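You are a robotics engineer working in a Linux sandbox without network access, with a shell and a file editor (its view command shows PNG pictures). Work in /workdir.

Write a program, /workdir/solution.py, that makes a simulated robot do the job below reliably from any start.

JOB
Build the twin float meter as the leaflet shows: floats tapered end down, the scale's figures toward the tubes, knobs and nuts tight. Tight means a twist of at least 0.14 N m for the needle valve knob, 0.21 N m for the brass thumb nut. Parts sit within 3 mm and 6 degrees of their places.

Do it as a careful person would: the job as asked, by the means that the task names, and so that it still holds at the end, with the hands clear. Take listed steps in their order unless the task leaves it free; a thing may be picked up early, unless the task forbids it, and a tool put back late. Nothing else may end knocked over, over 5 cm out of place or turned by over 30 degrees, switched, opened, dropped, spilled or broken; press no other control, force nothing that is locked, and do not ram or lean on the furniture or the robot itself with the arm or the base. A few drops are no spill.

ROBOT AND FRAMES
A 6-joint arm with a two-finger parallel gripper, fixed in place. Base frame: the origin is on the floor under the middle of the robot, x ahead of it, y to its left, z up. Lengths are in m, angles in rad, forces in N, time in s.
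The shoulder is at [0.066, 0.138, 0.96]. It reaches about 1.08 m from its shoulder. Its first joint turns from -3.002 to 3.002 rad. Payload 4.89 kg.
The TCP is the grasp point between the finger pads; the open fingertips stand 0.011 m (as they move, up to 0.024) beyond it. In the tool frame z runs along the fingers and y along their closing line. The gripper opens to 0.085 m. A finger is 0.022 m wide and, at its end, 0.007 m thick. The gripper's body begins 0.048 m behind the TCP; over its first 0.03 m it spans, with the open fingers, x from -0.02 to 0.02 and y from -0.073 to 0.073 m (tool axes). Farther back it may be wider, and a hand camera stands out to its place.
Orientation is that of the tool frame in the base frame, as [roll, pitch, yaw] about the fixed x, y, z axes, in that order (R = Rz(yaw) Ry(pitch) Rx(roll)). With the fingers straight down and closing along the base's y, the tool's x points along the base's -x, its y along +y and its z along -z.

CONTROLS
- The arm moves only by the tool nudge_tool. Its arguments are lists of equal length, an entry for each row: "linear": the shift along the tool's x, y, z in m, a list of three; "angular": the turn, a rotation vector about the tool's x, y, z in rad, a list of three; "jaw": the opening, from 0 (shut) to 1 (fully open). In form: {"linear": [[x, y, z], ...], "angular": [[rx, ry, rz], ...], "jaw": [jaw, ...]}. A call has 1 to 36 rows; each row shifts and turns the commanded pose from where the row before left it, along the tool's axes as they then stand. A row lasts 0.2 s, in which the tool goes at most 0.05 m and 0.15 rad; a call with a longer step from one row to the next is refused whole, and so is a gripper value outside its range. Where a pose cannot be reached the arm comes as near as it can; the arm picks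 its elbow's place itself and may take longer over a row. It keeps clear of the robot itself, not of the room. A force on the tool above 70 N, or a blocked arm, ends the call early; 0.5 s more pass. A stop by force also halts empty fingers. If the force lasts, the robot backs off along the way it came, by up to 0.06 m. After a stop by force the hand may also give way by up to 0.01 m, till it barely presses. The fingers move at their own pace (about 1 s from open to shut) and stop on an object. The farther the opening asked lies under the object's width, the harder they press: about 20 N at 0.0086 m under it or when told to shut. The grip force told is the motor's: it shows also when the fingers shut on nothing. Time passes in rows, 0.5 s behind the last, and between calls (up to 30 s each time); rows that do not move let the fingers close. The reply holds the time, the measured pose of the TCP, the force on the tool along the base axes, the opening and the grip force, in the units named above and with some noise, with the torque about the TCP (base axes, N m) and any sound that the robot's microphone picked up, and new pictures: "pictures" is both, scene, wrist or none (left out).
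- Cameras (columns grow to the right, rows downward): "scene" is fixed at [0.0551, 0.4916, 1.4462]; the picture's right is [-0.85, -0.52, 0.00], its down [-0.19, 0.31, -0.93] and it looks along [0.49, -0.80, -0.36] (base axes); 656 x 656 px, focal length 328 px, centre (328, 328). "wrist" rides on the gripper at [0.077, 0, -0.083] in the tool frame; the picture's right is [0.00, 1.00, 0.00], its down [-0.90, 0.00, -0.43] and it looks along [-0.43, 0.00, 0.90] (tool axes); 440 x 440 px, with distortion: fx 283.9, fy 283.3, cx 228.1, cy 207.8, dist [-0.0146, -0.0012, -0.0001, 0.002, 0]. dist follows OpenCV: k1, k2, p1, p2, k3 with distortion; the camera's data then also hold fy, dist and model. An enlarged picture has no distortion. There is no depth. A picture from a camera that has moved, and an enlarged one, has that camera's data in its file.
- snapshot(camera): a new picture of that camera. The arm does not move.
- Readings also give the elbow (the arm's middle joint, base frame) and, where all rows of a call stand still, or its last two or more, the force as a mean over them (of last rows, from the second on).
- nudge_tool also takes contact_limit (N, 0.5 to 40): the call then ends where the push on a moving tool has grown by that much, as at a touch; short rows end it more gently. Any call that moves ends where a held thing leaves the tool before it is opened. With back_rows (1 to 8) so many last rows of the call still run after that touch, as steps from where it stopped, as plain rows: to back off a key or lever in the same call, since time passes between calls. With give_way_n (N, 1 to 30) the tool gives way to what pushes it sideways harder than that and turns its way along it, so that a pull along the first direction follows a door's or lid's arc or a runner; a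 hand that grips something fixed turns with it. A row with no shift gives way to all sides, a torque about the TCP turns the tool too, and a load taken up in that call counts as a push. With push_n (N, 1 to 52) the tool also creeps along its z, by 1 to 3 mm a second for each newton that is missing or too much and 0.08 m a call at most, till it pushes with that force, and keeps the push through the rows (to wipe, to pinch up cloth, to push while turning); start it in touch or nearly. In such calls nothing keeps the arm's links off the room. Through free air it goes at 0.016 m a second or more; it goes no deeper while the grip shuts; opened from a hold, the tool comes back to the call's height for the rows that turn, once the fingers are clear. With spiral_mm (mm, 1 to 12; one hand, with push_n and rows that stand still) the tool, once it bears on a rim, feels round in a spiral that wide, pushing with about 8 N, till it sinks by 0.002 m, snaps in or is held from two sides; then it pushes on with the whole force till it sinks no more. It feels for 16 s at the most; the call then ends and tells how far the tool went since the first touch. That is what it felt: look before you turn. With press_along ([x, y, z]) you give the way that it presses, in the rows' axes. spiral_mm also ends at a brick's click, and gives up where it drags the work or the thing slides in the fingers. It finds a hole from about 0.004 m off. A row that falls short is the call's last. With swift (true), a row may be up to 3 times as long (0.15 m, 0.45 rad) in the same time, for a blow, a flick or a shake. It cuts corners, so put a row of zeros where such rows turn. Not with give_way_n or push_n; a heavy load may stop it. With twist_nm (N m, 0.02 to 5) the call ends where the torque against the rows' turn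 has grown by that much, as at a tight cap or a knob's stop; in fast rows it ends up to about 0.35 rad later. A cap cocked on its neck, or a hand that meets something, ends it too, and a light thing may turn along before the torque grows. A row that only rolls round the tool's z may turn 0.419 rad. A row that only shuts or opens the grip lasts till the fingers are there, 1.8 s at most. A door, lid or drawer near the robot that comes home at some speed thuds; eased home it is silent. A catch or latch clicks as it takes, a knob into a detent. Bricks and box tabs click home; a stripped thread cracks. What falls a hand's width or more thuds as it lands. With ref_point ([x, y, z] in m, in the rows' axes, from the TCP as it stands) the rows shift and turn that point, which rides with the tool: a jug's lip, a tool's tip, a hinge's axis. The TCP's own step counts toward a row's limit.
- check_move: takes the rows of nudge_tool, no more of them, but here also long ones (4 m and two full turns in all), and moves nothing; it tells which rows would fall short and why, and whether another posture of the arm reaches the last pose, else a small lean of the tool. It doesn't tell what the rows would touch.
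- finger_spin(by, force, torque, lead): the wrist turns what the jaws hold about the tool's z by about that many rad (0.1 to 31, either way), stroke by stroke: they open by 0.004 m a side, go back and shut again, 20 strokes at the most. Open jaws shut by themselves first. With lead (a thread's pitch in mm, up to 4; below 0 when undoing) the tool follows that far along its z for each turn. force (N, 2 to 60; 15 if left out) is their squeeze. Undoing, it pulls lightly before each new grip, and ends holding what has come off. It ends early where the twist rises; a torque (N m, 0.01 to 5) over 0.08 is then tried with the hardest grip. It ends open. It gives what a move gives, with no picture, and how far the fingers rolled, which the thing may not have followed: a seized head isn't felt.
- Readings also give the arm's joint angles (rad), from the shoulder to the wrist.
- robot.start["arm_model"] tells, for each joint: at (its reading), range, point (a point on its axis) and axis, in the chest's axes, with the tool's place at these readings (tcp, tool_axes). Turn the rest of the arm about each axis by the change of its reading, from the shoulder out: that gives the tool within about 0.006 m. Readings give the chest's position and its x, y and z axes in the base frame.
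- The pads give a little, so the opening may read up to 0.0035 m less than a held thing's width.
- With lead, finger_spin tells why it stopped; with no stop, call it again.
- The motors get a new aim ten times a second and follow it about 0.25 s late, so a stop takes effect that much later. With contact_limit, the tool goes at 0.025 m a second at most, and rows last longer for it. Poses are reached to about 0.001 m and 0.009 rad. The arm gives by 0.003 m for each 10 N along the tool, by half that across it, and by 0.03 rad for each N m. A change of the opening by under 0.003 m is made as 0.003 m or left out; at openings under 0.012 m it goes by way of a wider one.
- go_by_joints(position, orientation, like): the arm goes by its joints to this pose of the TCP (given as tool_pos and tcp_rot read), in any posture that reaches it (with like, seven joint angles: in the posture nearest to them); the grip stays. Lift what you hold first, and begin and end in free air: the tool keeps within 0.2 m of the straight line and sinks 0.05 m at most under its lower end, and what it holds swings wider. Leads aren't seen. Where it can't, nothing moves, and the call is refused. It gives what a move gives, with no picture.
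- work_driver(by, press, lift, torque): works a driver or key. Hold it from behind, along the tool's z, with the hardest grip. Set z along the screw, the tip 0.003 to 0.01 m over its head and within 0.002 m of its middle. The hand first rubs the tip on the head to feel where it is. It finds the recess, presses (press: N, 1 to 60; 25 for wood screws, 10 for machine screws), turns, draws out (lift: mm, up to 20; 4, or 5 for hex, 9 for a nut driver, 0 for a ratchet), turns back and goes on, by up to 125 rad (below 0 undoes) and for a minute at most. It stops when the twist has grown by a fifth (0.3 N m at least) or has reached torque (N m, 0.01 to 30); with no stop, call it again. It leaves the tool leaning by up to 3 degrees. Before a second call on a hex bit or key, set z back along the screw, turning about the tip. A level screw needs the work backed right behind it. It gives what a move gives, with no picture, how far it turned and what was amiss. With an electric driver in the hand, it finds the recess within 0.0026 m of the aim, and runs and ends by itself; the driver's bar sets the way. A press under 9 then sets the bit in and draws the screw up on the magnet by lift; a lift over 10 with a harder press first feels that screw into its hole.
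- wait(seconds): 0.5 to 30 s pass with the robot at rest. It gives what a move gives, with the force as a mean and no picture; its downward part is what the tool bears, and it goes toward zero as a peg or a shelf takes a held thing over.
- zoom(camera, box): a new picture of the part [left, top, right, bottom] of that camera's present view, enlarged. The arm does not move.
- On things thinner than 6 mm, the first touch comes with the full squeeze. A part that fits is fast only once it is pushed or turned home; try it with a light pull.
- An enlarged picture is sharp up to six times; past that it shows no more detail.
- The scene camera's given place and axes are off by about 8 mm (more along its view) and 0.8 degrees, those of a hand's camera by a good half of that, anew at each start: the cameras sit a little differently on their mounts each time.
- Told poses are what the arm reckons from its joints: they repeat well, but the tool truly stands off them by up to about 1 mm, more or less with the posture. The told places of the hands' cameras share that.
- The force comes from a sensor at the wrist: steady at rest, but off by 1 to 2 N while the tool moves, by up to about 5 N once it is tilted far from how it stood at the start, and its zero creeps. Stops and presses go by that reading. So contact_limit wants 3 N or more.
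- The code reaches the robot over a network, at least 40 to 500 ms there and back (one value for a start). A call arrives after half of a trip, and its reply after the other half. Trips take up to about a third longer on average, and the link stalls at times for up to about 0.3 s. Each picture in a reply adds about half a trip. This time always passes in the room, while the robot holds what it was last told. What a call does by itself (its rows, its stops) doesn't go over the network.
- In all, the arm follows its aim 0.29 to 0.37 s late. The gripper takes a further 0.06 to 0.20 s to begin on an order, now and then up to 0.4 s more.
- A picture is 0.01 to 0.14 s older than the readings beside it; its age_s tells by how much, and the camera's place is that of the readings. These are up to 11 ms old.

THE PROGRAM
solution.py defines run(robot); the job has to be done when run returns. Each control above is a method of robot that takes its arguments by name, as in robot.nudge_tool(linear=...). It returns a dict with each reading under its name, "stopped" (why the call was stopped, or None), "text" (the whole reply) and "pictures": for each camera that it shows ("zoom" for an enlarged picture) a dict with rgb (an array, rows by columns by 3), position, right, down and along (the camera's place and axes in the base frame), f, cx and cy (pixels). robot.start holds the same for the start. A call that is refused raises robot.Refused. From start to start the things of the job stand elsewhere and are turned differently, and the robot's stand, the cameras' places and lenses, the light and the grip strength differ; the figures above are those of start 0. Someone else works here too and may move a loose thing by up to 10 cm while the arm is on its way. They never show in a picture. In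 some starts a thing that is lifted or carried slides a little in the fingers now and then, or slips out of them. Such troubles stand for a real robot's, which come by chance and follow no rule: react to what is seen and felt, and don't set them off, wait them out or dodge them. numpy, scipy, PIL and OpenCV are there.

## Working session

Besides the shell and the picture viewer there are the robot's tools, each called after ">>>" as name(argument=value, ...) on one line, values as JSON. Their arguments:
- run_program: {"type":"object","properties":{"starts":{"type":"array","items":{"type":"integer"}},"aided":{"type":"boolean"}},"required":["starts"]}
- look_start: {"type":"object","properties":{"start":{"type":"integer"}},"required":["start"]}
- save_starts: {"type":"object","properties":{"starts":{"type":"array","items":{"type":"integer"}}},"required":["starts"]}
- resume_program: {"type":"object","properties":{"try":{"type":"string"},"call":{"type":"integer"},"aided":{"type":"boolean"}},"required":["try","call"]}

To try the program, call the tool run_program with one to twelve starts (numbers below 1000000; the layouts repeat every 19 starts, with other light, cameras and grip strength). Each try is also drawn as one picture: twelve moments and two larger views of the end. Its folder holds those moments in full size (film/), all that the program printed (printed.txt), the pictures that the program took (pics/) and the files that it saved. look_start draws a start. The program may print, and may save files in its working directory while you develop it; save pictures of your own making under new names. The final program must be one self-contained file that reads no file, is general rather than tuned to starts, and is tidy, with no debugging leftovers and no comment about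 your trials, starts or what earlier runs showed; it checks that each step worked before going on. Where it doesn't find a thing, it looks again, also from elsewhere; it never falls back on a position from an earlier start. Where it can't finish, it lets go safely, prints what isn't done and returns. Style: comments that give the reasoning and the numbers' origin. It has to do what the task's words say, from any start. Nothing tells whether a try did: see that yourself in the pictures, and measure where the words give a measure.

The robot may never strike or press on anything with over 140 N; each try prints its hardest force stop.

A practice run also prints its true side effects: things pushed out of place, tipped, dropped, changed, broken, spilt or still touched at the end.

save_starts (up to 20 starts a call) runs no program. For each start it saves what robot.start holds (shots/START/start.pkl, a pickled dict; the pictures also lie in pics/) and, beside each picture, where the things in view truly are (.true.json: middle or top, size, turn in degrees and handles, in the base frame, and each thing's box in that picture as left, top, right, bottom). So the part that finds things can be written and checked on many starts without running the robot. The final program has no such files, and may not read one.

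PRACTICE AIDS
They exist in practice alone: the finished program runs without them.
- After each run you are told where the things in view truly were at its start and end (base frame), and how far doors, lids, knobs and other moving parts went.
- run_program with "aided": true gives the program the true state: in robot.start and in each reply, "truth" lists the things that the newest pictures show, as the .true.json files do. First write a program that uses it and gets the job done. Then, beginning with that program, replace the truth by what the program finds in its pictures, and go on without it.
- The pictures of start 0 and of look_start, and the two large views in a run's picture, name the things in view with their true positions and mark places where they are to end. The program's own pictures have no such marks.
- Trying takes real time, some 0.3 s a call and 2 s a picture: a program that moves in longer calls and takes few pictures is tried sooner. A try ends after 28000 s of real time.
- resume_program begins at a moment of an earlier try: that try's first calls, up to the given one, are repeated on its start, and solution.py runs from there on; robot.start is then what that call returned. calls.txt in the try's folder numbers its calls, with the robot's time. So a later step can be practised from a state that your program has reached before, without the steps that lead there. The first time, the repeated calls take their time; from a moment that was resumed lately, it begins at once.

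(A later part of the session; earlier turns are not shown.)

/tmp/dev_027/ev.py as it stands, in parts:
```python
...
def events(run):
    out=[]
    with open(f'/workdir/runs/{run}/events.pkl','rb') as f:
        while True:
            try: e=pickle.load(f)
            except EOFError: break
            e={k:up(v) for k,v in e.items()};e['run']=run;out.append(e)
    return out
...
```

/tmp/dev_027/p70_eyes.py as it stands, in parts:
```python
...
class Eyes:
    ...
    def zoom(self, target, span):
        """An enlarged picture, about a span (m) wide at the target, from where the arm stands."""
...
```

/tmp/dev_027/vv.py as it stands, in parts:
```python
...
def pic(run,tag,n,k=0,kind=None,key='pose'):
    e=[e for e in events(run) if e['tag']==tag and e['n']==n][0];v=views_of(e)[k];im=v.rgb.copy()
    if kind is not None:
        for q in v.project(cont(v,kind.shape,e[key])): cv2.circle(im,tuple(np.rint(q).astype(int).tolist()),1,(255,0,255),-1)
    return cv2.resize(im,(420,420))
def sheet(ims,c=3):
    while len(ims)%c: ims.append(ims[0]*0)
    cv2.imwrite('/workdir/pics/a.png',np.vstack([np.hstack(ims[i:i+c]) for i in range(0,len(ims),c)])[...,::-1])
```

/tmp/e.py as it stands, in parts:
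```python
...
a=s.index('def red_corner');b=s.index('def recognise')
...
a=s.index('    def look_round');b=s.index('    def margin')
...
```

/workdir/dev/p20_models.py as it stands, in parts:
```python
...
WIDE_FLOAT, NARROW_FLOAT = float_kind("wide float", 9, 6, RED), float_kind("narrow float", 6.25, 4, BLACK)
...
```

```bash
cd /workdir; cat dev/p80_finder.py dev/p90_job.py
```

```text
# --------------------------------------------------------- finding the parts

# Till they are found, the things on the bench are taken to fill these boxes: the tallest loose
# part stands 108 mm high, the base's rods 184 mm and the leaflet, behind them, 270 mm.
UNSEEN_FIXTURES = Thing("fixtures", Shape([Box((-700, 700), (-400, 400), (0, 200)),
                                           Box((-700, 700), (50, 400), (0, 280))], [], opaque=[]))
UNSEEN_PARTS = Thing("loose parts", Shape([Box((-600, 600), (-320, 400), (0, 112))], [], opaque=[]))

# Places (m, in the base's frame) that are looked at from two sides each, and those sides' azimuths.
SURVEYS = ((((-0.33, -0.04), (0, -0.04), (0.33, -0.04)), (0.65, -0.65)),
           (((0.42, -0.12), (0.14, -0.14), (-0.14, -0.14), (-0.42, -0.12), (-0.36, 0.16), (0, 0.06), (0.36, 0.16)),
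            (1.2, -1.2)))

# The paints in the order in which they are looked for, the doubtful ones last, and the quality from
# which a finding is beyond doubt. Right ones reach 1.3 to 1.9, but only about 1 for glass.
SURE = {WHITE: 1.15, BLUE: 1.3, GREEN: 1.3, ORANGE: 1.3, YELLOW: 1.3, BRASS: 1.3, RED: 1.25, GLASS: 0.95, BLACK: 1.12}
DOUBT = 0.3  # a finding so far under that still counts if there is no better one
# In the meter other parts hide much of a part, so less is asked: least of the scale behind the
# tubes, most of the guard and the head, which are in full view.
IN_PLACE = {paint: {WHITE: 0.35, BLUE: 0.65}.get(paint, 0.5) * sure for paint, sure in SURE.items()}


class Finder:
    def __init__(self, world):
        self.world, self.eyes = world, Eyes(world)
        self.bench, self.outline = None, None
        # A scale that has fallen may be stood in the guard's slot, which is still free then, to be taken anew.
        self.guard_slot = Seat([SCALE], at_mm(0, FRONT_SLOT, 24), world.base, 16)

    @property
    def front(self):
        return self.bench.yaw - np.pi / 2

    def find_fixtures(self):
        """Finds the base, and calibrates the camera on it; then the leaflet, the trays and the parts."""
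        world, eyes = self.world, self.eyes
        self.bench = UNSEEN_FIXTURES.pose = find_bench(world.robot.start["pictures"]["scene"])
        world.things = [UNSEEN_FIXTURES]
        for aside in (0, 0.4, -0.4):
            overview = eyes.look(self.bench((0, -0.05, 0)), 2, self.front + aside, 0.25, 0.62)
            fit = spot_base(overview, self.bench, 0.25, 0.5)
            if fit.support > 0.35:
                break
        else:
            raise Trouble("the meter's base wasn't found")
        self.bench = UNSEEN_PARTS.pose = world.base.pose = level_pose((*fit.pose.p[:2], BENCH_HEIGHT), fit.pose.yaw)
        leaflet = Thing("leaflet", LEAFLET, spot_leaflet(overview, self.bench), LEAFLET_COATS)
        world.things = [UNSEEN_PARTS, leaflet]
        self.calibrate()
        self.bench, world.attitude = world.base.pose, world.base.pose.R
        leaflet.pose = spot_leaflet(overview, self.bench)

        views = self.survey(*SURVEYS[0])
        self.outline = bench_outline([overview] + views)
        tube_tray, frame_tray = (Thing("tray", fit.shape, fit.pose) for fit in spot_trays(overview, views, self.bench))
        world.things = [leaflet, tube_tray, frame_tray]
        balance(eyes.mount, views, [tube_tray, frame_tray])
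        say('balance', eyes.mount.gain.round(2), round(eyes.mount.vividness, 2))  #D
        world.holders = [Seat([kind], at_mm(x, y, TRAY_FLOOR), tube_tray, 12)
                         for kind, (x, y, _) in zip((WIDE_TUBE, NARROW_TUBE), TUBE_HOLDERS)]
        world.holders += [Seat([SCALE, GUARD], at_mm(0, y, TRAY_FLOOR), frame_tray, 16)
                          for y in (SCALE_HOLDER, GUARD_HOLDER)]
        world.holders.append(self.guard_slot)
        with self.wary():
            self.sort_out(views)

    def calibrate(self):
        """Looks at the base from far, near and all round: only so do a shift and a turn of the camera differ."""
        world, eyes, fits = self.world, self.eyes, []
        middle = world.base.pose((0, -0.008, 0.04))
        for aside, slant, distance in ((0, 0.25, 0.6), (1.4, 0.54, 0.34), (0, 0.69, 0.34), (-1.4, 0.54, 0.34),
                                       (-0.3, 0.3, 0.3), (0.7, 0.14, 0.34), (-0.7, 0.5, 0.45)):
            fit = spot_base(eyes.look(middle, 0.19, self.front + aside, slant, distance), world.base.pose, 0.04, 0.12)
            say("calib", round(fit.support, 2), mm(fit.pose.p - world.base.pose.p))  #D
            if fit.support > 0.45:
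                fits.append(fit)
            if len(fits) == 5:
                break
        if len(fits) < 3:
            raise Trouble("the meter's base wasn't seen well enough")
        world.base.pose = calibrate(eyes.mount, fits)
        say("mount", mm(eyes.mount.error.p), np.degrees(turn_vector(eyes.mount.error.R)).round(2), eyes.mount.gain.round(2))  #D

    @contextlib.contextmanager
    def wary(self):
        """While a part is missing it may stand anywhere, so the hand keeps above all of them."""
        self.world.withdraw(UNSEEN_PARTS.shape.high[2] + 20 * MM)
        self.world.things.append(UNSEEN_PARTS)
        try:
            yield
        finally:
            self.world.things.remove(UNSEEN_PARTS)

    def survey(self, places, asides):
        """Four enlarged pictures from each standpoint: the smallest part needs about 2 pixels a mm."""
        views = []
        for k, (x, y) in enumerate(places):
            for aside in asides[::(-1) ** k]:
                try:
                    self.eyes.face(self.bench((x, y, 0)), self.front + aside, 0.55, 0.5)
                except NoWay:
                    continue
                camera = self.eyes.camera_at(self.world.arm.pose)
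                views += [self.eyes.zoom(camera((right, down, 0.5)), 0.25)
                          for right in (-0.11, 0.11) for down in (-0.125, 0.085)]
        return views

    def missing(self, paint):
        return [part for part in self.world.parts if part.pose is None and part.kind.paint is paint]

    def sort_out(self, views):
        """Finds the missing parts that some views of the bench hint at."""
        for paint, sure in SURE.items():
            doubtful = []
            for place in self.likely_places(views, paint):
                finding = self.inspect(paint, place)
                if finding is not None and finding.quality > sure:
                    self.accept(finding)
                elif finding is not None:
                    doubtful.append(finding)
            for finding in sorted(doubtful, key=lambda f: -f.quality):
                if any(part.kind is finding.kind for part in self.missing(paint)) and self.is_new(finding.middle):
                    self.accept(finding)

    def loose_kinds(self, paint):
        return list(dict.fromkeys(p.kind for p in self.world.parts if p.on_base is None and p.kind.paint is paint))

    def is_new(self, place):
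        return all(np.linalg.norm(part.middle - place) > 10 * MM for part in self.world.parts if part.pose is not None)

    def likely_places(self, views, paint):
        """Yields places worth a close look, the likeliest first, for as long as a part of the paint is missing."""
        plan, tried = Plan(self.bench((0, 0.05, 0)), 0.6, 3 * MM), []
        on_bench = np.zeros(plan.places.shape[:2], np.uint8)
        cv2.fillConvexPoly(on_bench, np.rint((self.outline - plan.corner) / plan.cell).astype(np.int32), 1)
        # The guard's band may jut out over the edge by half the guard's length.
        on_bench = cv2.dilate(on_bench, np.ones((35, 35) if paint is BLUE else (5, 5)))
        # A part's middle is about 10 mm up, or 50 mm if it is tall or has fallen on the base.
        for height in (50, 10) if paint in (GLASS, WHITE) else (10, 50):
            if not self.missing(paint):
                return
            evidence, kinds = Evidence(views, self.world.standing()), [part.kind for part in self.missing(paint)]
            places = evidence.spots(paint, plan, BENCH_HEIGHT + height * MM, on_bench)
            if SCALE in kinds:
                # Upright it may show no white, but its red mark, which is then about twice as high as its middle.
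                marks = evidence.spots(RED, plan, BENCH_HEIGHT + 2 * height * MM, on_bench, 3)
                places += [mark - height * MM * EZ for mark in marks]
            places += [seat.middle for seat in self.world.holders if set(kinds) & set(seat.kinds)]
            guesses = [recognise(self.world, evidence, kind, place, False) for place in places for kind in set(kinds)]
            guesses = sorted((g for g in guesses if self.is_credible(g, 0.45)), key=lambda g: -g.quality)
            say("guesses", kinds[0].name, height, [(round(g.quality, 2), self.bench.local(g.middle).round(3).tolist()) for g in guesses[:5]])  #D
            looks = len(kinds) + 2
            for guess in guesses:
                if looks and self.missing(paint) and self.is_new(guess.middle) and all(
                        np.linalg.norm(guess.middle - place) > 15 * MM for place in tried):
                    looks -= 1
                    tried.append(guess.middle)
                    yield guess.middle

    def inspect(self, paint, place, again=True):
        """The loose part of a paint that close looks at a place show, if any."""
        kinds, views, best = self.loose_kinds(paint), [], None
        span = max(kind.shape.size for kind in kinds) + 0.035
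        # Starting on the side where the hand is saves a swing.
        side = np.sign(self.bench.local(self.eyes.camera_at(self.world.arm.pose).p - place + self.bench.p)[0]) or 1
        for aside, slant in ((0.7, 0.55), (-0.7, 0.42), (0, 0.72)):
            try:
                views.append(self.eyes.look(place, span, self.front + side * aside, slant, 0.3))
            except NoWay:
                continue
            if len(views) > 1:
                evidence = Evidence(views, self.world.standing())
                findings = list(filter(None, (recognise(self.world, evidence, kind, place) for kind in kinds)))
                # The clear guard's band also fits onto the head, but not the head onto that band.
                best = max(findings, key=lambda f: (f.kind is HEAD and f.quality > SURE[BLUE] - DOUBT, f.quality),
                           default=None)
                say("inspect", len(views), [show(f, self.bench) for f in findings])  #D
                keep("inspect", self.world, views=views, kinds=[k.name for k in kinds], place=place)  #D
                if not self.is_credible(best, SURE[paint] - 2 * DOUBT):
                    break
                if again and np.linalg.norm(best.middle - place) > 20 * MM:
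                    # The pictures' edges may have cut it off.
                    return self.inspect(paint, best.middle, False)
                if best.quality > SURE[paint] + 0.1:
                    break
                place = best.middle
        # Colour without edges is only a patch of the same paint.
        if not self.is_credible(best, SURE[paint] - DOUBT) or best.support < 0.17:
            return None
        if best.kind is SCALE:
            self.look_round(best, views)
        return best

    def look_round(self, scale, views):
        """Looks at both sides of a standing scale till its red corner shows. If not, it stands on its head."""
        world = self.world
        for pose in sorted(look_alikes(scale.pose), key=lambda pose: -pose.axis[2])[:2]:
            x, y, z = -pose.R[:, 1]
            if abs(z) < 0.85 and red_corner(world, views, pose) == 0 and red_corner(world, views, scale.pose) < 0.15:
                # In the guard's slot, only a steep view passes the stops.
                with contextlib.suppress(NoWay):
                    views.append(self.eyes.look(pose(RED_CORNER).mean(0), 0.22, np.arctan2(y, x), 0.42, 0.28))
                scale.pose = facing(world, views, SCALE, scale.pose)
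                say("look round", [round(red_corner(world, views, p), 2) for p in look_alikes(scale.pose)], (self.bench.R.T @ scale.pose.R[:, 1]).round(1))  #D
                keep("round", self.world, views=views, pose=scale.pose)  #D

    def look_in_slot(self, scale):
        """The scale hardly shows before the white block; but once it was felt to go into the guard's slot,
        only its lean and its facing are in doubt."""
        world, slot, views = self.world, self.guard_slot.pose, []
        for aside in (0.7, -0.7):
            with contextlib.suppress(NoWay):
                views.append(self.eyes.look(scale.middle, SCALE_SHAPE.size + 0.035, self.front + aside, 0.55, 0.3))
        keep("inspect", self.world, views=views, kinds=[SCALE.name], place=scale.middle)  #D
        world.attitude = scale.pose.R
        seen = self.mounted_pose(views, scale, [slot, slot @ level_pose((0, 0, 0), np.pi)])
        scale.pose = facing(world, views, SCALE, seen or slot)
        self.look_round(scale, views)

    def margin(self, place):
        """How far a place is within the bench's edge."""
        return cv2.pointPolygonTest(self.outline, tuple(place[:2]), True)

    def is_credible(self, finding, quality):
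        return finding is not None and finding.quality > quality and self.margin(finding.middle) > -5 * MM

    def accept(self, finding):
        """Gives the pose to a missing part of its kind; with none missing, someone has moved a known one."""
        parts = [part for part in self.world.parts if part.kind is finding.kind and part.on_base is None]
        min(parts, key=lambda p: 0 if p.pose is None else np.linalg.norm(p.middle - finding.middle)).pose = finding.pose

    def find(self, part, last_seen=None):
        """Looks for a part where it was last seen, then all over the bench, from ever more sides."""
        with self.wary():
            finding = None if last_seen is None else self.inspect(part.kind.paint, last_seen)
            if finding is not None and finding.quality > SURE[part.kind.paint] - DOUBT / 2:
                self.accept(finding)
            for places, asides in SURVEYS:
                if part.pose is None:
                    self.sort_out(self.survey(places, asides))

    def check_base(self):
        """Corrects the base's pose by a picture from where the hand is. False if that doesn't show it there."""
        world = self.world
        view = self.eyes.zoom(world.base.pose((0, -0.01, 0.04)), 0.2)
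        keep("base", world, views=[view])  #D
        others = [(part.shape, part.pose) for part in world.parts if part.on_base is not None]
        if world.held is not None:
            others.append((world.held.shape, world.arm.pose @ world.in_hand))
        # A right fit finds 0.5 to 0.9 of the edges; one that is off along a side still finds up to 0.4.
        for search, enough in ((3, 0.5), (12, 0.42)):
            fit = Fit([view], BASE, world.base.pose, (search / 2, 2, 1.5, 1, 1, 0.8), LEVEL, others, search)
            say("base", mm(fit.pose.p - world.base.pose.p), round(np.degrees(fit.pose.yaw - world.base.pose.yaw), 2), round(fit.support, 2), fit.points)  #D
            if fit.support > enough:
                world.move_base(fit.pose)
                return True
        return False

    def mounted_pose(self, views, part, poses):
        """The pose near one of some poses in the meter at which the views show a part, if they do."""
        if not views:
            return None
        eye, middle = np.mean([view.camera.p for view in views], 0), poses[0](part.shape.middle)
        known = []
        for thing in self.world.standing(part):
            # Only what is opaque and nearer hides the part's paint.
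            hides = isinstance(thing, Part) and thing.kind.coats[0].paint not in (GLASS, PANE) and (
                np.linalg.norm(thing.middle - eye) < np.linalg.norm(middle - eye))
            known.append(Thing(thing.name, thing.shape, thing.pose, thing.coats if hides else ()))
        evidence = Evidence(views, known)
        if part.kind.plate:
            poses = [pose for upright in poses for pose in leaning(upright)] + cocked(poses[0])
        best = max((Finding(evidence, views, part.kind, pose, (5, 5, 0.2, 1e3, 1e3, 1e3), 3) for pose in poses),
                   key=lambda finding: finding.quality)
        if part.kind.paint in (YELLOW, GREEN, ORANGE, BRASS) and best.support < WELL_SEEN - 0.05:
            # A squat part covers much the same pixels whichever way up it is; only its edges tell.
            rival = likeliest([Finding(evidence, views, part.kind, pose, (0, 0, 0.2, 0, 0, 0), 4)
                               for pose in tumbled(part.kind, poses[0])])
            say("rival", show(rival, self.world.base.pose), "against", show(best, self.world.base.pose))  #D
            best = rival if rival.support > max(best.support + 0.15, 0.5) else best
        say("mounted", len(views), show(best, self.world.base.pose), mm(best.pose.p - poses[0].p))  #D
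        return best.pose if best.quality > IN_PLACE[part.kind.paint] else None

    def find_base(self):
        """Looks for the base from high above: someone may have moved it."""
        world = self.world
        for aside in (0, 0.8, -0.8):
            self.eyes.face(world.base.pose.p, self.front + aside, 0.2, 0.46)
            if self.check_base():
                return
            before = world.base.pose
            fit = spot_base(self.eyes.zoom(before.p, 0.42), before, 0.12, 0.8)
            world.move_base(level_pose((*fit.pose.p[:2], BENCH_HEIGHT), fit.pose.yaw))
            if self.check_base():
                return
            world.move_base(before)
        raise Trouble("the meter's base wasn't found again")

    def free_spot(self, part):
        """The roomiest place on the bare bench before the base, where a part can be stood or laid."""
        places = self.bench([(x, y, 0) for x in np.arange(-0.2, 0.21, 0.02) for y in np.arange(-0.22, -0.11, 0.015)])
        things = self.world.standing(part)
        # Low things such as a tray's rim hinder the hand less than tall ones.
        room = np.min([np.maximum(solid.distance(thing.pose.local(places + 2 * MM * EZ)), 0)
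                       * (1.6 if solid.high[2] < 13 * MM else 1)
                       for thing in things for solid in thing.shape.solids], 0)
        return places[np.minimum(room, [self.margin(place) for place in places]).argmax()]


# ------------------------------------------------------------------- the job

class Step:
    """A part's place on the base (mm): the height of its foot when it is let go, how far below the
    rim that is, and how much farther it then drops or is screwed down."""

    def __init__(self, kind, x, y, z, depth, drop=0):
        self.kind, self.release, self.depth = kind, at_mm(x, y, z), depth
        self.end = self.release.shifted(-(THREADS[kind].travel if kind in THREADS else drop * MM) * EZ)


# In the leaflet's order; the wide tube is on the left. The heights were felt out with the parts.
STEPS = ([Step(KNOB, s * PORT_X, PORT_Y, 46.7, 2.6) for s in (-1, 1)]
         + [Step(kind, s * SOCKET_X, TUBE_LINE, *heights)
            for kinds, heights in (((WIDE_BUSH, NARROW_BUSH), (32, 8)), ((WIDE_TUBE, NARROW_TUBE), (40, 10)),
                                   ((WIDE_FLOAT, NARROW_FLOAT), (132, 8, 92)), ((WIDE_STOP, NARROW_STOP), (132, 8)))
            for s, kind in zip((-1, 1), kinds)]
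         + [Step(SCALE, 0, BACK_SLOT, 24, 16), Step(GUARD, 0, FRONT_SLOT, 24, 16), Step(HEAD, 0, TUBE_LINE, 152, 32)]
         + [Step(NUT, s * ROD_X, TUBE_LINE, 175.9, 8) for s in (-1, 1)])

TOLERANCE = 3 * MM


class Job:
    ROUNDS = 12  # moves and new attempts for one part

    def __init__(self, robot):
        self.world = World(robot)
        self.world.parts = [Part(step.kind) for step in STEPS]
        self.finder = Finder(self.world)
        self.hands = Hands(self.world, self.finder)
        self.fitted = []  # the steps that are done, each with its part
        self.troubled = False  # whether anything went wrong with the latest part

    def mount(self, part, pose):
        part.on_base = pose
        self.world.move_base(self.world.base.pose)

    def is_down(self, pose, step, slack=0.0):
        return (pose is not None and angle(pose.axis, EZ) < 0.2
                and self.world.base.pose.local(pose.p)[2] - step.end.p[2] < TOLERANCE + slack)

    def glance(self, part, step):
        """The pose in which the part shows at its end place, from where the hand is, if it does."""
        end = self.world.base.pose @ step.end
        view = self.finder.eyes.zoom(end(part.shape.middle), part.shape.size + 0.03)
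        keep("check", self.world, views=[view], part=part.name, pose=end)  #D
        return self.finder.mounted_pose([view], part, [end])

    def examine(self, part, step):
        """The pose in or on its seat in which close looks from two sides show the part, if they do."""
        self.finder.find_base()
        end = self.world.base.pose @ step.end
        way = step.release.p[2] + step.depth * MM - step.end.p[2]
        views = []
        for aside in (0.6, -0.6):
            with contextlib.suppress(NoWay):
                views.append(self.finder.eyes.look(end(part.shape.middle) + way / 2 * EZ, part.shape.size + way + 0.03,
                                                   self.finder.front + aside, 0.8, 0.32))
        keep("examine", self.world, views=views, part=part.name, pose=end)  #D
        poses = [end.shifted(up * EZ) for up in np.arange(0, way + 3 * MM, 5 * MM)]
        return self.finder.mounted_pose(views, part, poses)

    def locate(self, part, step, last_seen):
        """Finds a part anew, if it can. Lost at its seat, it may have gone in, wholly or part of the way."""
        end = self.world.base.pose @ step.end
        near = last_seen is not None and np.linalg.norm((last_seen - end.p)[:2]) < 0.04
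        part.pose = self.examine(part, step) if near else None
        if self.is_down(part.pose, step, THREADS[part.kind].travel if part.kind in THREADS else 0):
            self.mount(part, step.end)
        elif part.pose is None:
            self.finder.find(part, last_seen)
        return part.pose is not None

    def finish(self, part, step):
        if part.kind in THREADS:
            self.mount(part, step.release)
            with Screwing(self.hands, part) as screwing:
                screwing.screw_in()
                if part.kind is KNOB:
                    screwing.tighten()
        self.mount(part, step.end)
        if not any(self.is_down(look(part, step), step) for look in (self.glance, self.examine)):
            raise NotSeen("it isn't seen in its place")

    def review(self):
        """A plate that falls may knock the tubes over, and the stops would go with them."""
        for step, part in self.fitted:
            if part.kind in (WIDE_STOP, NARROW_STOP) and self.examine(part, step) is None:
                self.fitted = [pair for pair in self.fitted if pair[1].kind is KNOB]
                raise Trouble(f"the {part.name} is no longer on its tube")

    def fit_part(self, step):
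        """Puts a part in its place, and gives that part."""
        world, seat = self.world, Seat([step.kind], step.release, self.world.base, step.depth)
        part = min((p for p in world.parts if p.kind is step.kind and p.on_base is None),
                   key=lambda p: np.inf if p.pose is None else np.linalg.norm(p.middle - seat.pose.p))
        last_seen, complaint = None, Trouble("it took too many moves")
        world.attitude, self.troubled = world.base.pose.R, False
        for _ in range(self.ROUNDS):
            try:
                if part.pose is None and not self.locate(part, step, last_seen):
                    break
                if part.on_base is not None or self.hands.advance(part, seat):
                    self.finish(part, step)
                    return part
                last_seen = part.middle
                if part.kind is SCALE and np.linalg.norm(last_seen - self.finder.guard_slot.middle) < 10 * MM:
                    self.finder.look_in_slot(part)
                    continue
            except Trouble as trouble:
                complaint, self.troubled = trouble, True
                print(f"{part.name}: {complaint}")
                say("TROUBLE", complaint, heard(world.arm))  #D
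                if part.pose is None:
                    continue
                part.on_base = None
                last_seen = self.hands.recover(part)
            world.attitude, part.pose = part.pose.R, None
        else:
            raise complaint
        if not isinstance(complaint, NotSeen):
            raise Trouble(f"the {part.name} wasn't found")
        # It was felt to go in and it lies nowhere else, so other parts only hide it.
        self.mount(part, step.end)
        return part

    def work_on(self, nut, action):
        for attempts_left in (2, 1, 0):
            try:
                with Screwing(self.hands, nut) as screwing:
                    return action(screwing)
            except Trouble as trouble:
                print(f"{nut.name}: {trouble}")
                say("TROUBLE", trouble)  #D
                self.world.arm.rise(STANDOFF)
                if not attempts_left:
                    raise
            finally:  #D
                nut_truth(self)  #D

    def tighten_nuts(self):
        """One nut alone would lever the head up over the nearer tube, so they are drawn down by turns."""
        first, second = (part for part in self.world.parts if part.kind is NUT)
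        for nut in (first, second):
            self.work_on(nut, lambda screwing: screwing.wring(0.1))
        for nut in (first, second, first):
            self.work_on(nut, Screwing.tighten)

    def run(self):
        self.finder.find_fixtures()
        report(self)  #D
        for step in STEPS:
            say("=====", step.kind.name)  #D
            self.fitted.append((step, self.fit_part(step)))
            print(f"{step.kind.name}: in place")
            if step.kind.plate and self.troubled:
                self.review()
        nut_truth(self)  #D
        self.tighten_nuts()


def run(robot):
    robot = Spy(robot)  #D
    job = Job(robot)
    try:
        job.run()
        print("The meter is built.")
    except (Trouble, robot.Refused) as trouble:
        print(f"Stopped: {trouble}.")
        print("Not done: " + ", ".join([step.kind.name for step in STEPS[len(job.fitted):]] + ["tightening the nuts"]))
        if job.world.held is not None:
            job.hands.recover(job.world.held)
    job.world.arm.rise(0.08)
    finale(job)  #D
```

```bash
cd /workdir; cat dev/vv.py; cat dev/y3.py; ls runs/029_start210/pics | sed -n 1,3p; ls runs/029_start210/pics | grep -E "^3(5|6)" | grep png
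```

```text
exec(open('/workdir/dev/ev.py').read())
def pic(run,tag,n,k=0,kind=None,key='pose'):
    e=[e for e in events(run) if e['tag']==tag and e['n']==n][0];v=views_of(e)[k];im=v.rgb.copy()
    if kind is not None:
        for q in v.project(cont(v,kind.shape,e[key])): cv2.circle(im,tuple(np.rint(q).astype(int).tolist()),1,(255,0,255),-1)
    return cv2.resize(im,(420,420))
def sheet(ims,c=3):
    while len(ims)%c: ims.append(ims[0]*0)
    cv2.imwrite('/workdir/pics/a.png',np.vstack([np.hstack(ims[i:i+c]) for i in range(0,len(ims),c)])[...,::-1])
exec(open('/workdir/dev/vv.py').read())
ims=[]
for a in sys.argv[1:]:
    run,n=a.split(':');e=[e for e in events(run) if e['tag']=='inspect' and e['n']==int(n)][0]
    w=world_of(e);w.attitude=w.base.pose.R;V=views_of(e);k=KINDS[e['kinds'][0]]
    f=recognise(w,Evidence(V,w.standing()),k,e['place']);print(a,show(f,w.base.pose))
    for v in V[-2:]:
        im=v.rgb.copy()
        for q in v.project(cont(v,k.shape,f.pose)): cv2.circle(im,tuple(np.rint(q).astype(int).tolist()),1,(255,0,255),-1)
        ims.append(cv2.resize(im,(420,420)))
sheet(ims,4)
000_scene.json
000_scene.png
000_wrist.json
350_zoom.png
352_zoom.png
354_zoom.png
358_zoom.png
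363_zoom.png
367_zoom.png
368_zoom.png
```

```bash
cd /workdir; cat dev/ev.py | head -60; cat > /tmp/f1.py <<'E'
exec(open('/workdir/dev/vv.py').read())
run='029_start210'
es=[e for e in events(run) if e['tag']=='examine' and e['part']=='wide float']
print([e['n'] for e in es])
e=es[0]
sheet([pic(run,'examine',e['n'],k,WIDE_FLOAT) for k in (0,1)],2)
E
python3 /tmp/f1.py; grep -n "FLOAT" dev/p20_models.py dev/p50_world.py dev/p60_grips.py | head
```

```text
# rebuilds worlds and views from a run's events.pkl
exec(open('/workdir/dev/lib.py').read())
class R_: pass
def up(x): return Pose(x[1],x[2]) if isinstance(x,tuple) and len(x)==3 and isinstance(x[0],str) and x[0]=='pose' else x
def events(run):
    out=[]
    with open(f'/workdir/runs/{run}/events.pkl','rb') as f:
        while True:
            try: e=pickle.load(f)
            except EOFError: break
            e={k:up(v) for k,v in e.items()};e['run']=run;out.append(e)
    return out
import json
@functools.lru_cache(None)
def picindex(run):
    fs=sorted(glob.glob(f'/workdir/runs/{run}/pics/*_zoom.json'));js=[json.load(open(f)) for f in fs]
    js=[j.get('camera',j) if isinstance(j.get('camera'),dict) else j for j in js]
    return fs,np.array([[*np.multiply(j['position'],1e4),j['f'],j['cx'],j['cy']] for j in js])
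def picfile(run,p,f,c):
    fs,A=picindex(run);d=np.abs(A-[*(p*1e4),f,c[0]+.5,c[1]+.5]).sum(1);assert d.min()<3,d.min()
    return fs[d.argmin()][:-4]+'png'
OLD=[False]
@functools.lru_cache(None)
def colours(run):
    s=[e for e in events(run) if e['tag']=='survey'][0];V=views_of(s,False);m=Mount()
    balance(m,V,[t for t in world_of(s).things if t.name=='tray']);return m.gain,m.vividness
def views_of(e,fresh=True):
    m=Mount();m.error=up(e['mount'][0]);m.gain=e['mount'][1];V=[]
    if fresh and not OLD[0]: m.gain,m.vividness=colours(e['run'])
    for n,told,f,c,tool,gap in e['views']:
        told=up(told);rgb=cv2.imread(picfile(e['run'],told.p,f,c))[...,::-1].copy()
        v=View(dict(rgb=rgb,f=f,cx=c[0]+.5,cy=c[1]+.5,right=told.R[:,0],down=told.R[:,1],along=told.R[:,2],position=told.p),m)
        v.tool=up(tool);v.number=n;v.note_hand(placed(gripper_balls(round(gap/MM)),v.tool));V.append(v)
    return V
def world_of(e):
    r=R_();r.start=pickle.load(open('/workdir/shots/0/start.pkl','rb'));w=World(r)
    w.arm.pose=w.arm.aim=e['tool'];w.arm.gap=e['gap'];w.in_hand=e['in_hand']
    for name,tube,pose,mounted in e['things']:
        pose=up(pose)
        if name=='meter base': w.base.pose=pose
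        elif name=='leaflet': w.things.append(Thing(name,LEAFLET,pose,LEAFLET_COATS))
        elif name=='tray':
            t=Thing(name,TUBE_TRAY if tube else FRAME_TRAY,pose);w.things.append(t)
            w.holders+=[Seat([kind], at_mm(x, y, TRAY_FLOOR), t, 12) for kind, (x, y, _) in zip((WIDE_TUBE, NARROW_TUBE), TUBE_HOLDERS)] if tube else [Seat([SCALE, GUARD], at_mm(0, y, TRAY_FLOOR), t, 16) for y in (SCALE_HOLDER, GUARD_HOLDER)]
        elif name in KINDS:
            p=Part(KINDS[name],pose);w.parts.append(p)
            if mounted: p.on_base=w.base.pose.inverse()@pose
            if name==e['held'] and w.held is None: w.held=p
    w.holders.append(Seat([SCALE], at_mm(0, FRONT_SLOT, 24), w.base, 16))
    return w
def cont(v,shape,pose,others=()): return seen_contour(v,shape,pose,others).points
[359]
dev/p20_models.py:208:WIDE_FLOAT, NARROW_FLOAT = float_kind("wide float", 9, 6, RED), float_kind("narrow float", 6.25, 4, BLACK)
```

View /workdir/pics/a.png

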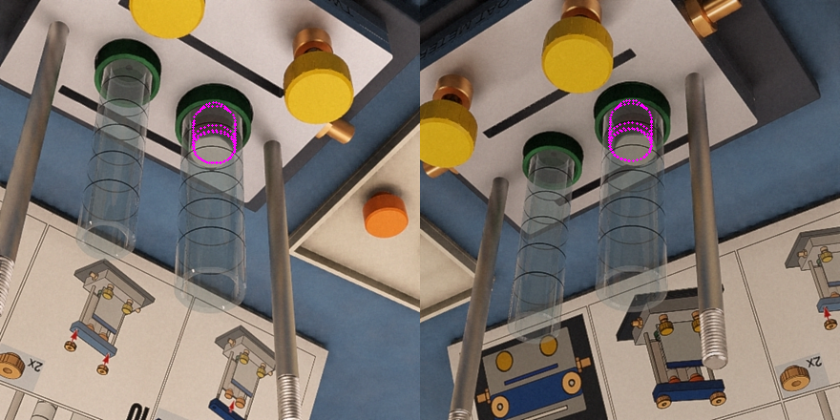

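```bash
cd /workdir; ls runs/029_start210/pics | grep png | tr '\n' ' ' | cut -c1-3000; grep -nE "^ *(34[5-9]|35[0-9]|36[0-9])\b" runs/029_start210/calls.txt | cut -c1-160; python3 - <<'E'
import cv2,numpy as np,glob
fs=[f for f in sorted(glob.glob('/workdir/runs/029_start210/pics/*zoom.png')) if 352<=int(f.split('/')[-1][:3])<=400][:12]
print(fs)
ims=[cv2.resize(cv2.imread(f),(330,330)) for f in fs]
while len(ims)%4: ims.append(ims[0]*0)
cv2.imwrite('/workdir/pics/a.png',np.vstack([np.hstack(ims[i:i+4]) for i in range(0,len(ims),4)]))
E
```

```text
000_scene.png 000_wrist.png 002_zoom.png 005_zoom.png 007_zoom.png 010_zoom.png 012_zoom.png 015_zoom.png 017_zoom.png 018_zoom.png 019_zoom.png 020_zoom.png 023_zoom.png 024_zoom.png 025_zoom.png 026_zoom.png 028_zoom.png 029_zoom.png 030_zoom.png 031_zoom.png 034_zoom.png 035_zoom.png 036_zoom.png 037_zoom.png 039_zoom.png 040_zoom.png 041_zoom.png 042_zoom.png 045_zoom.png 046_zoom.png 047_zoom.png 048_zoom.png 051_zoom.png 053_zoom.png 056_zoom.png 058_zoom.png 061_zoom.png 063_zoom.png 066_zoom.png 068_zoom.png 071_zoom.png 073_zoom.png 076_zoom.png 078_zoom.png 081_zoom.png 083_zoom.png 086_zoom.png 088_zoom.png 091_zoom.png 093_zoom.png 096_zoom.png 098_zoom.png 101_zoom.png 103_zoom.png 105_zoom.png 108_zoom.png 110_zoom.png 112_zoom.png 115_zoom.png 117_zoom.png 119_zoom.png 122_zoom.png 124_zoom.png 127_zoom.png 130_zoom.png 136_zoom.png 139_zoom.png 140_zoom.png 148_zoom.png 150_zoom.png 156_zoom.png 159_zoom.png 160_zoom.png 168_zoom.png 172_zoom.png 178_zoom.png 181_zoom.png 191_zoom.png 193_zoom.png 205_zoom.png 207_zoom.png 210_zoom.png 215_zoom.png 219_zoom.png 228_zoom.png 230_zoom.png 241_zoom.png 244_zoom.png 246_zoom.png 248_zoom.png 251_zoom.png 257_zoom.png 260_zoom.png 261_zoom.png 267_zoom.png 272_zoom.png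 277_zoom.png 280_zoom.png 281_zoom.png 290_zoom.png 292_zoom.png 294_zoom.png 295_zoom.png 298_zoom.png 304_zoom.png 307_zoom.png 308_zoom.png 317_zoom.png 319_zoom.png 321_zoom.png 322_zoom.png 325_zoom.png 330_zoom.png 334_zoom.png 335_zoom.png 343_zoom.png 345_zoom.png 347_zoom.png 350_zoom.png 352_zoom.png 354_zoom.png 358_zoom.png 363_zoom.png 367_zoom.png 368_zoom.png 374_zoom.png 378_zoom.png 383_zoom.png 387_zoom.png 388_zoom.png 396_zoom.png 398_zoom.png 400_zoom.png 402_zoom.png 404_zoom.png 406_zoom.png 409_zoom.png 411_zoom.png 413_zoom.png 414_zoom.png 415_zoom.png 416_zoom.png 418_zoom.png 419_zoom.png 420_zoom.png 421_zoom.png 423_zoom.png 424_zoom.png 425_zoom.png 426_zoom.png 428_zoom.png 429_zoom.png 430_zoom.png 431_zoom.png 433_zoom.png 434_zoom.png 435_zoom.png 436_zoom.png 438_zoom.png 439_zoom.png 440_zoom.png 441_zoom.png 443_zoom.png 444_zoom.png 445_zoom.png 446_zoom.png 449_zoom.png 450_zoom.png 451_zoom.png 452_zoom.png 454_zoom.png 455_zoom.png 456_zoom.png 457_zoom.png 459_zoom.png 460_zoom.png 461_zoom.png 462_zoom.png 464_zoom.png 465_zoom.png 466_zoom.png 467_zoom.png 469_zoom.png 470_zoom.png 471_zoom.png 472_zoom.png 474_zoom.png 475_zoom.png 476_zoom.png 477_zoom.png 479_zoom.png 480_zoom.png 481_zoom.png 482_zoom.png 484_zoom.png 485_zoom.png 486_zoom.png 487_zoom.png 489_zoom.png 490_zoom.png 491_zoom.png 492_zoom.png 494_zoom.png 495_zoom.png 496_zoom.png 497_zoom.png 500_zoom.png 501_zoom.png 502_zoom.png 503_zoom.png 505_zoom.png 506_zoom.png 507_zoom.png 508_zoom.png 510_zoom.png 511_zoom.png 512_zoom.png 513_zoom.png 516_zoom.png 521_zoom.png 524_zoom.png 525_zoom.png 534_zoom.png 536_zoom.png 538_zoom.png 539_zoom.png 542_zoom.png 547_zoom.png 552_zoom.png 553_zoom.png 561_zoom
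345:345 703.4 s nudge_tool
346:346 703.4 s zoom
347:347 703.8 s zoom
348:348 705.1 s nudge_tool
349:349 706.4 s nudge_tool
350:350 707.8 s nudge_tool
351:351 709.3 s nudge_tool
352:352 711.3 s nudge_tool
353:353 714.6 s nudge_tool
354:354 716.8 s nudge_tool
355:355 716.8 s zoom
356:356 720.0 s nudge_tool
357:357 720.1 s zoom
358:358 724.2 s nudge_tool
359:359 724.2 s zoom
360:360 727.5 s nudge_tool
361:361 727.6 s zoom
362:362 731.1 s nudge_tool
363:363 731.1 s zoom
364:364 735.2 s nudge_tool
365:365 735.3 s zoom
366:366 738.8 s nudge_tool
367:367 738.8 s zoom
368:368 743.7 s nudge_tool
369:369 743.7 s zoom
['/workdir/runs/029_start210/pics/352_zoom.png', '/workdir/runs/029_start210/pics/354_zoom.png', '/workdir/runs/029_start210/pics/358_zoom.png', '/workdir/runs/029_start210/pics/363_zoom.png', '/workdir/runs/029_start210/pics/367_zoom.png', '/workdir/runs/029_start210/pics/368_zoom.png', '/workdir/runs/029_start210/pics/374_zoom.png', '/workdir/runs/029_start210/pics/378_zoom.png', '/workdir/runs/029_start210/pics/383_zoom.png', '/workdir/runs/029_start210/pics/387_zoom.png', '/workdir/runs/029_start210/pics/388_zoom.png', '/workdir/runs/029_start210/pics/396_zoom.png']
```

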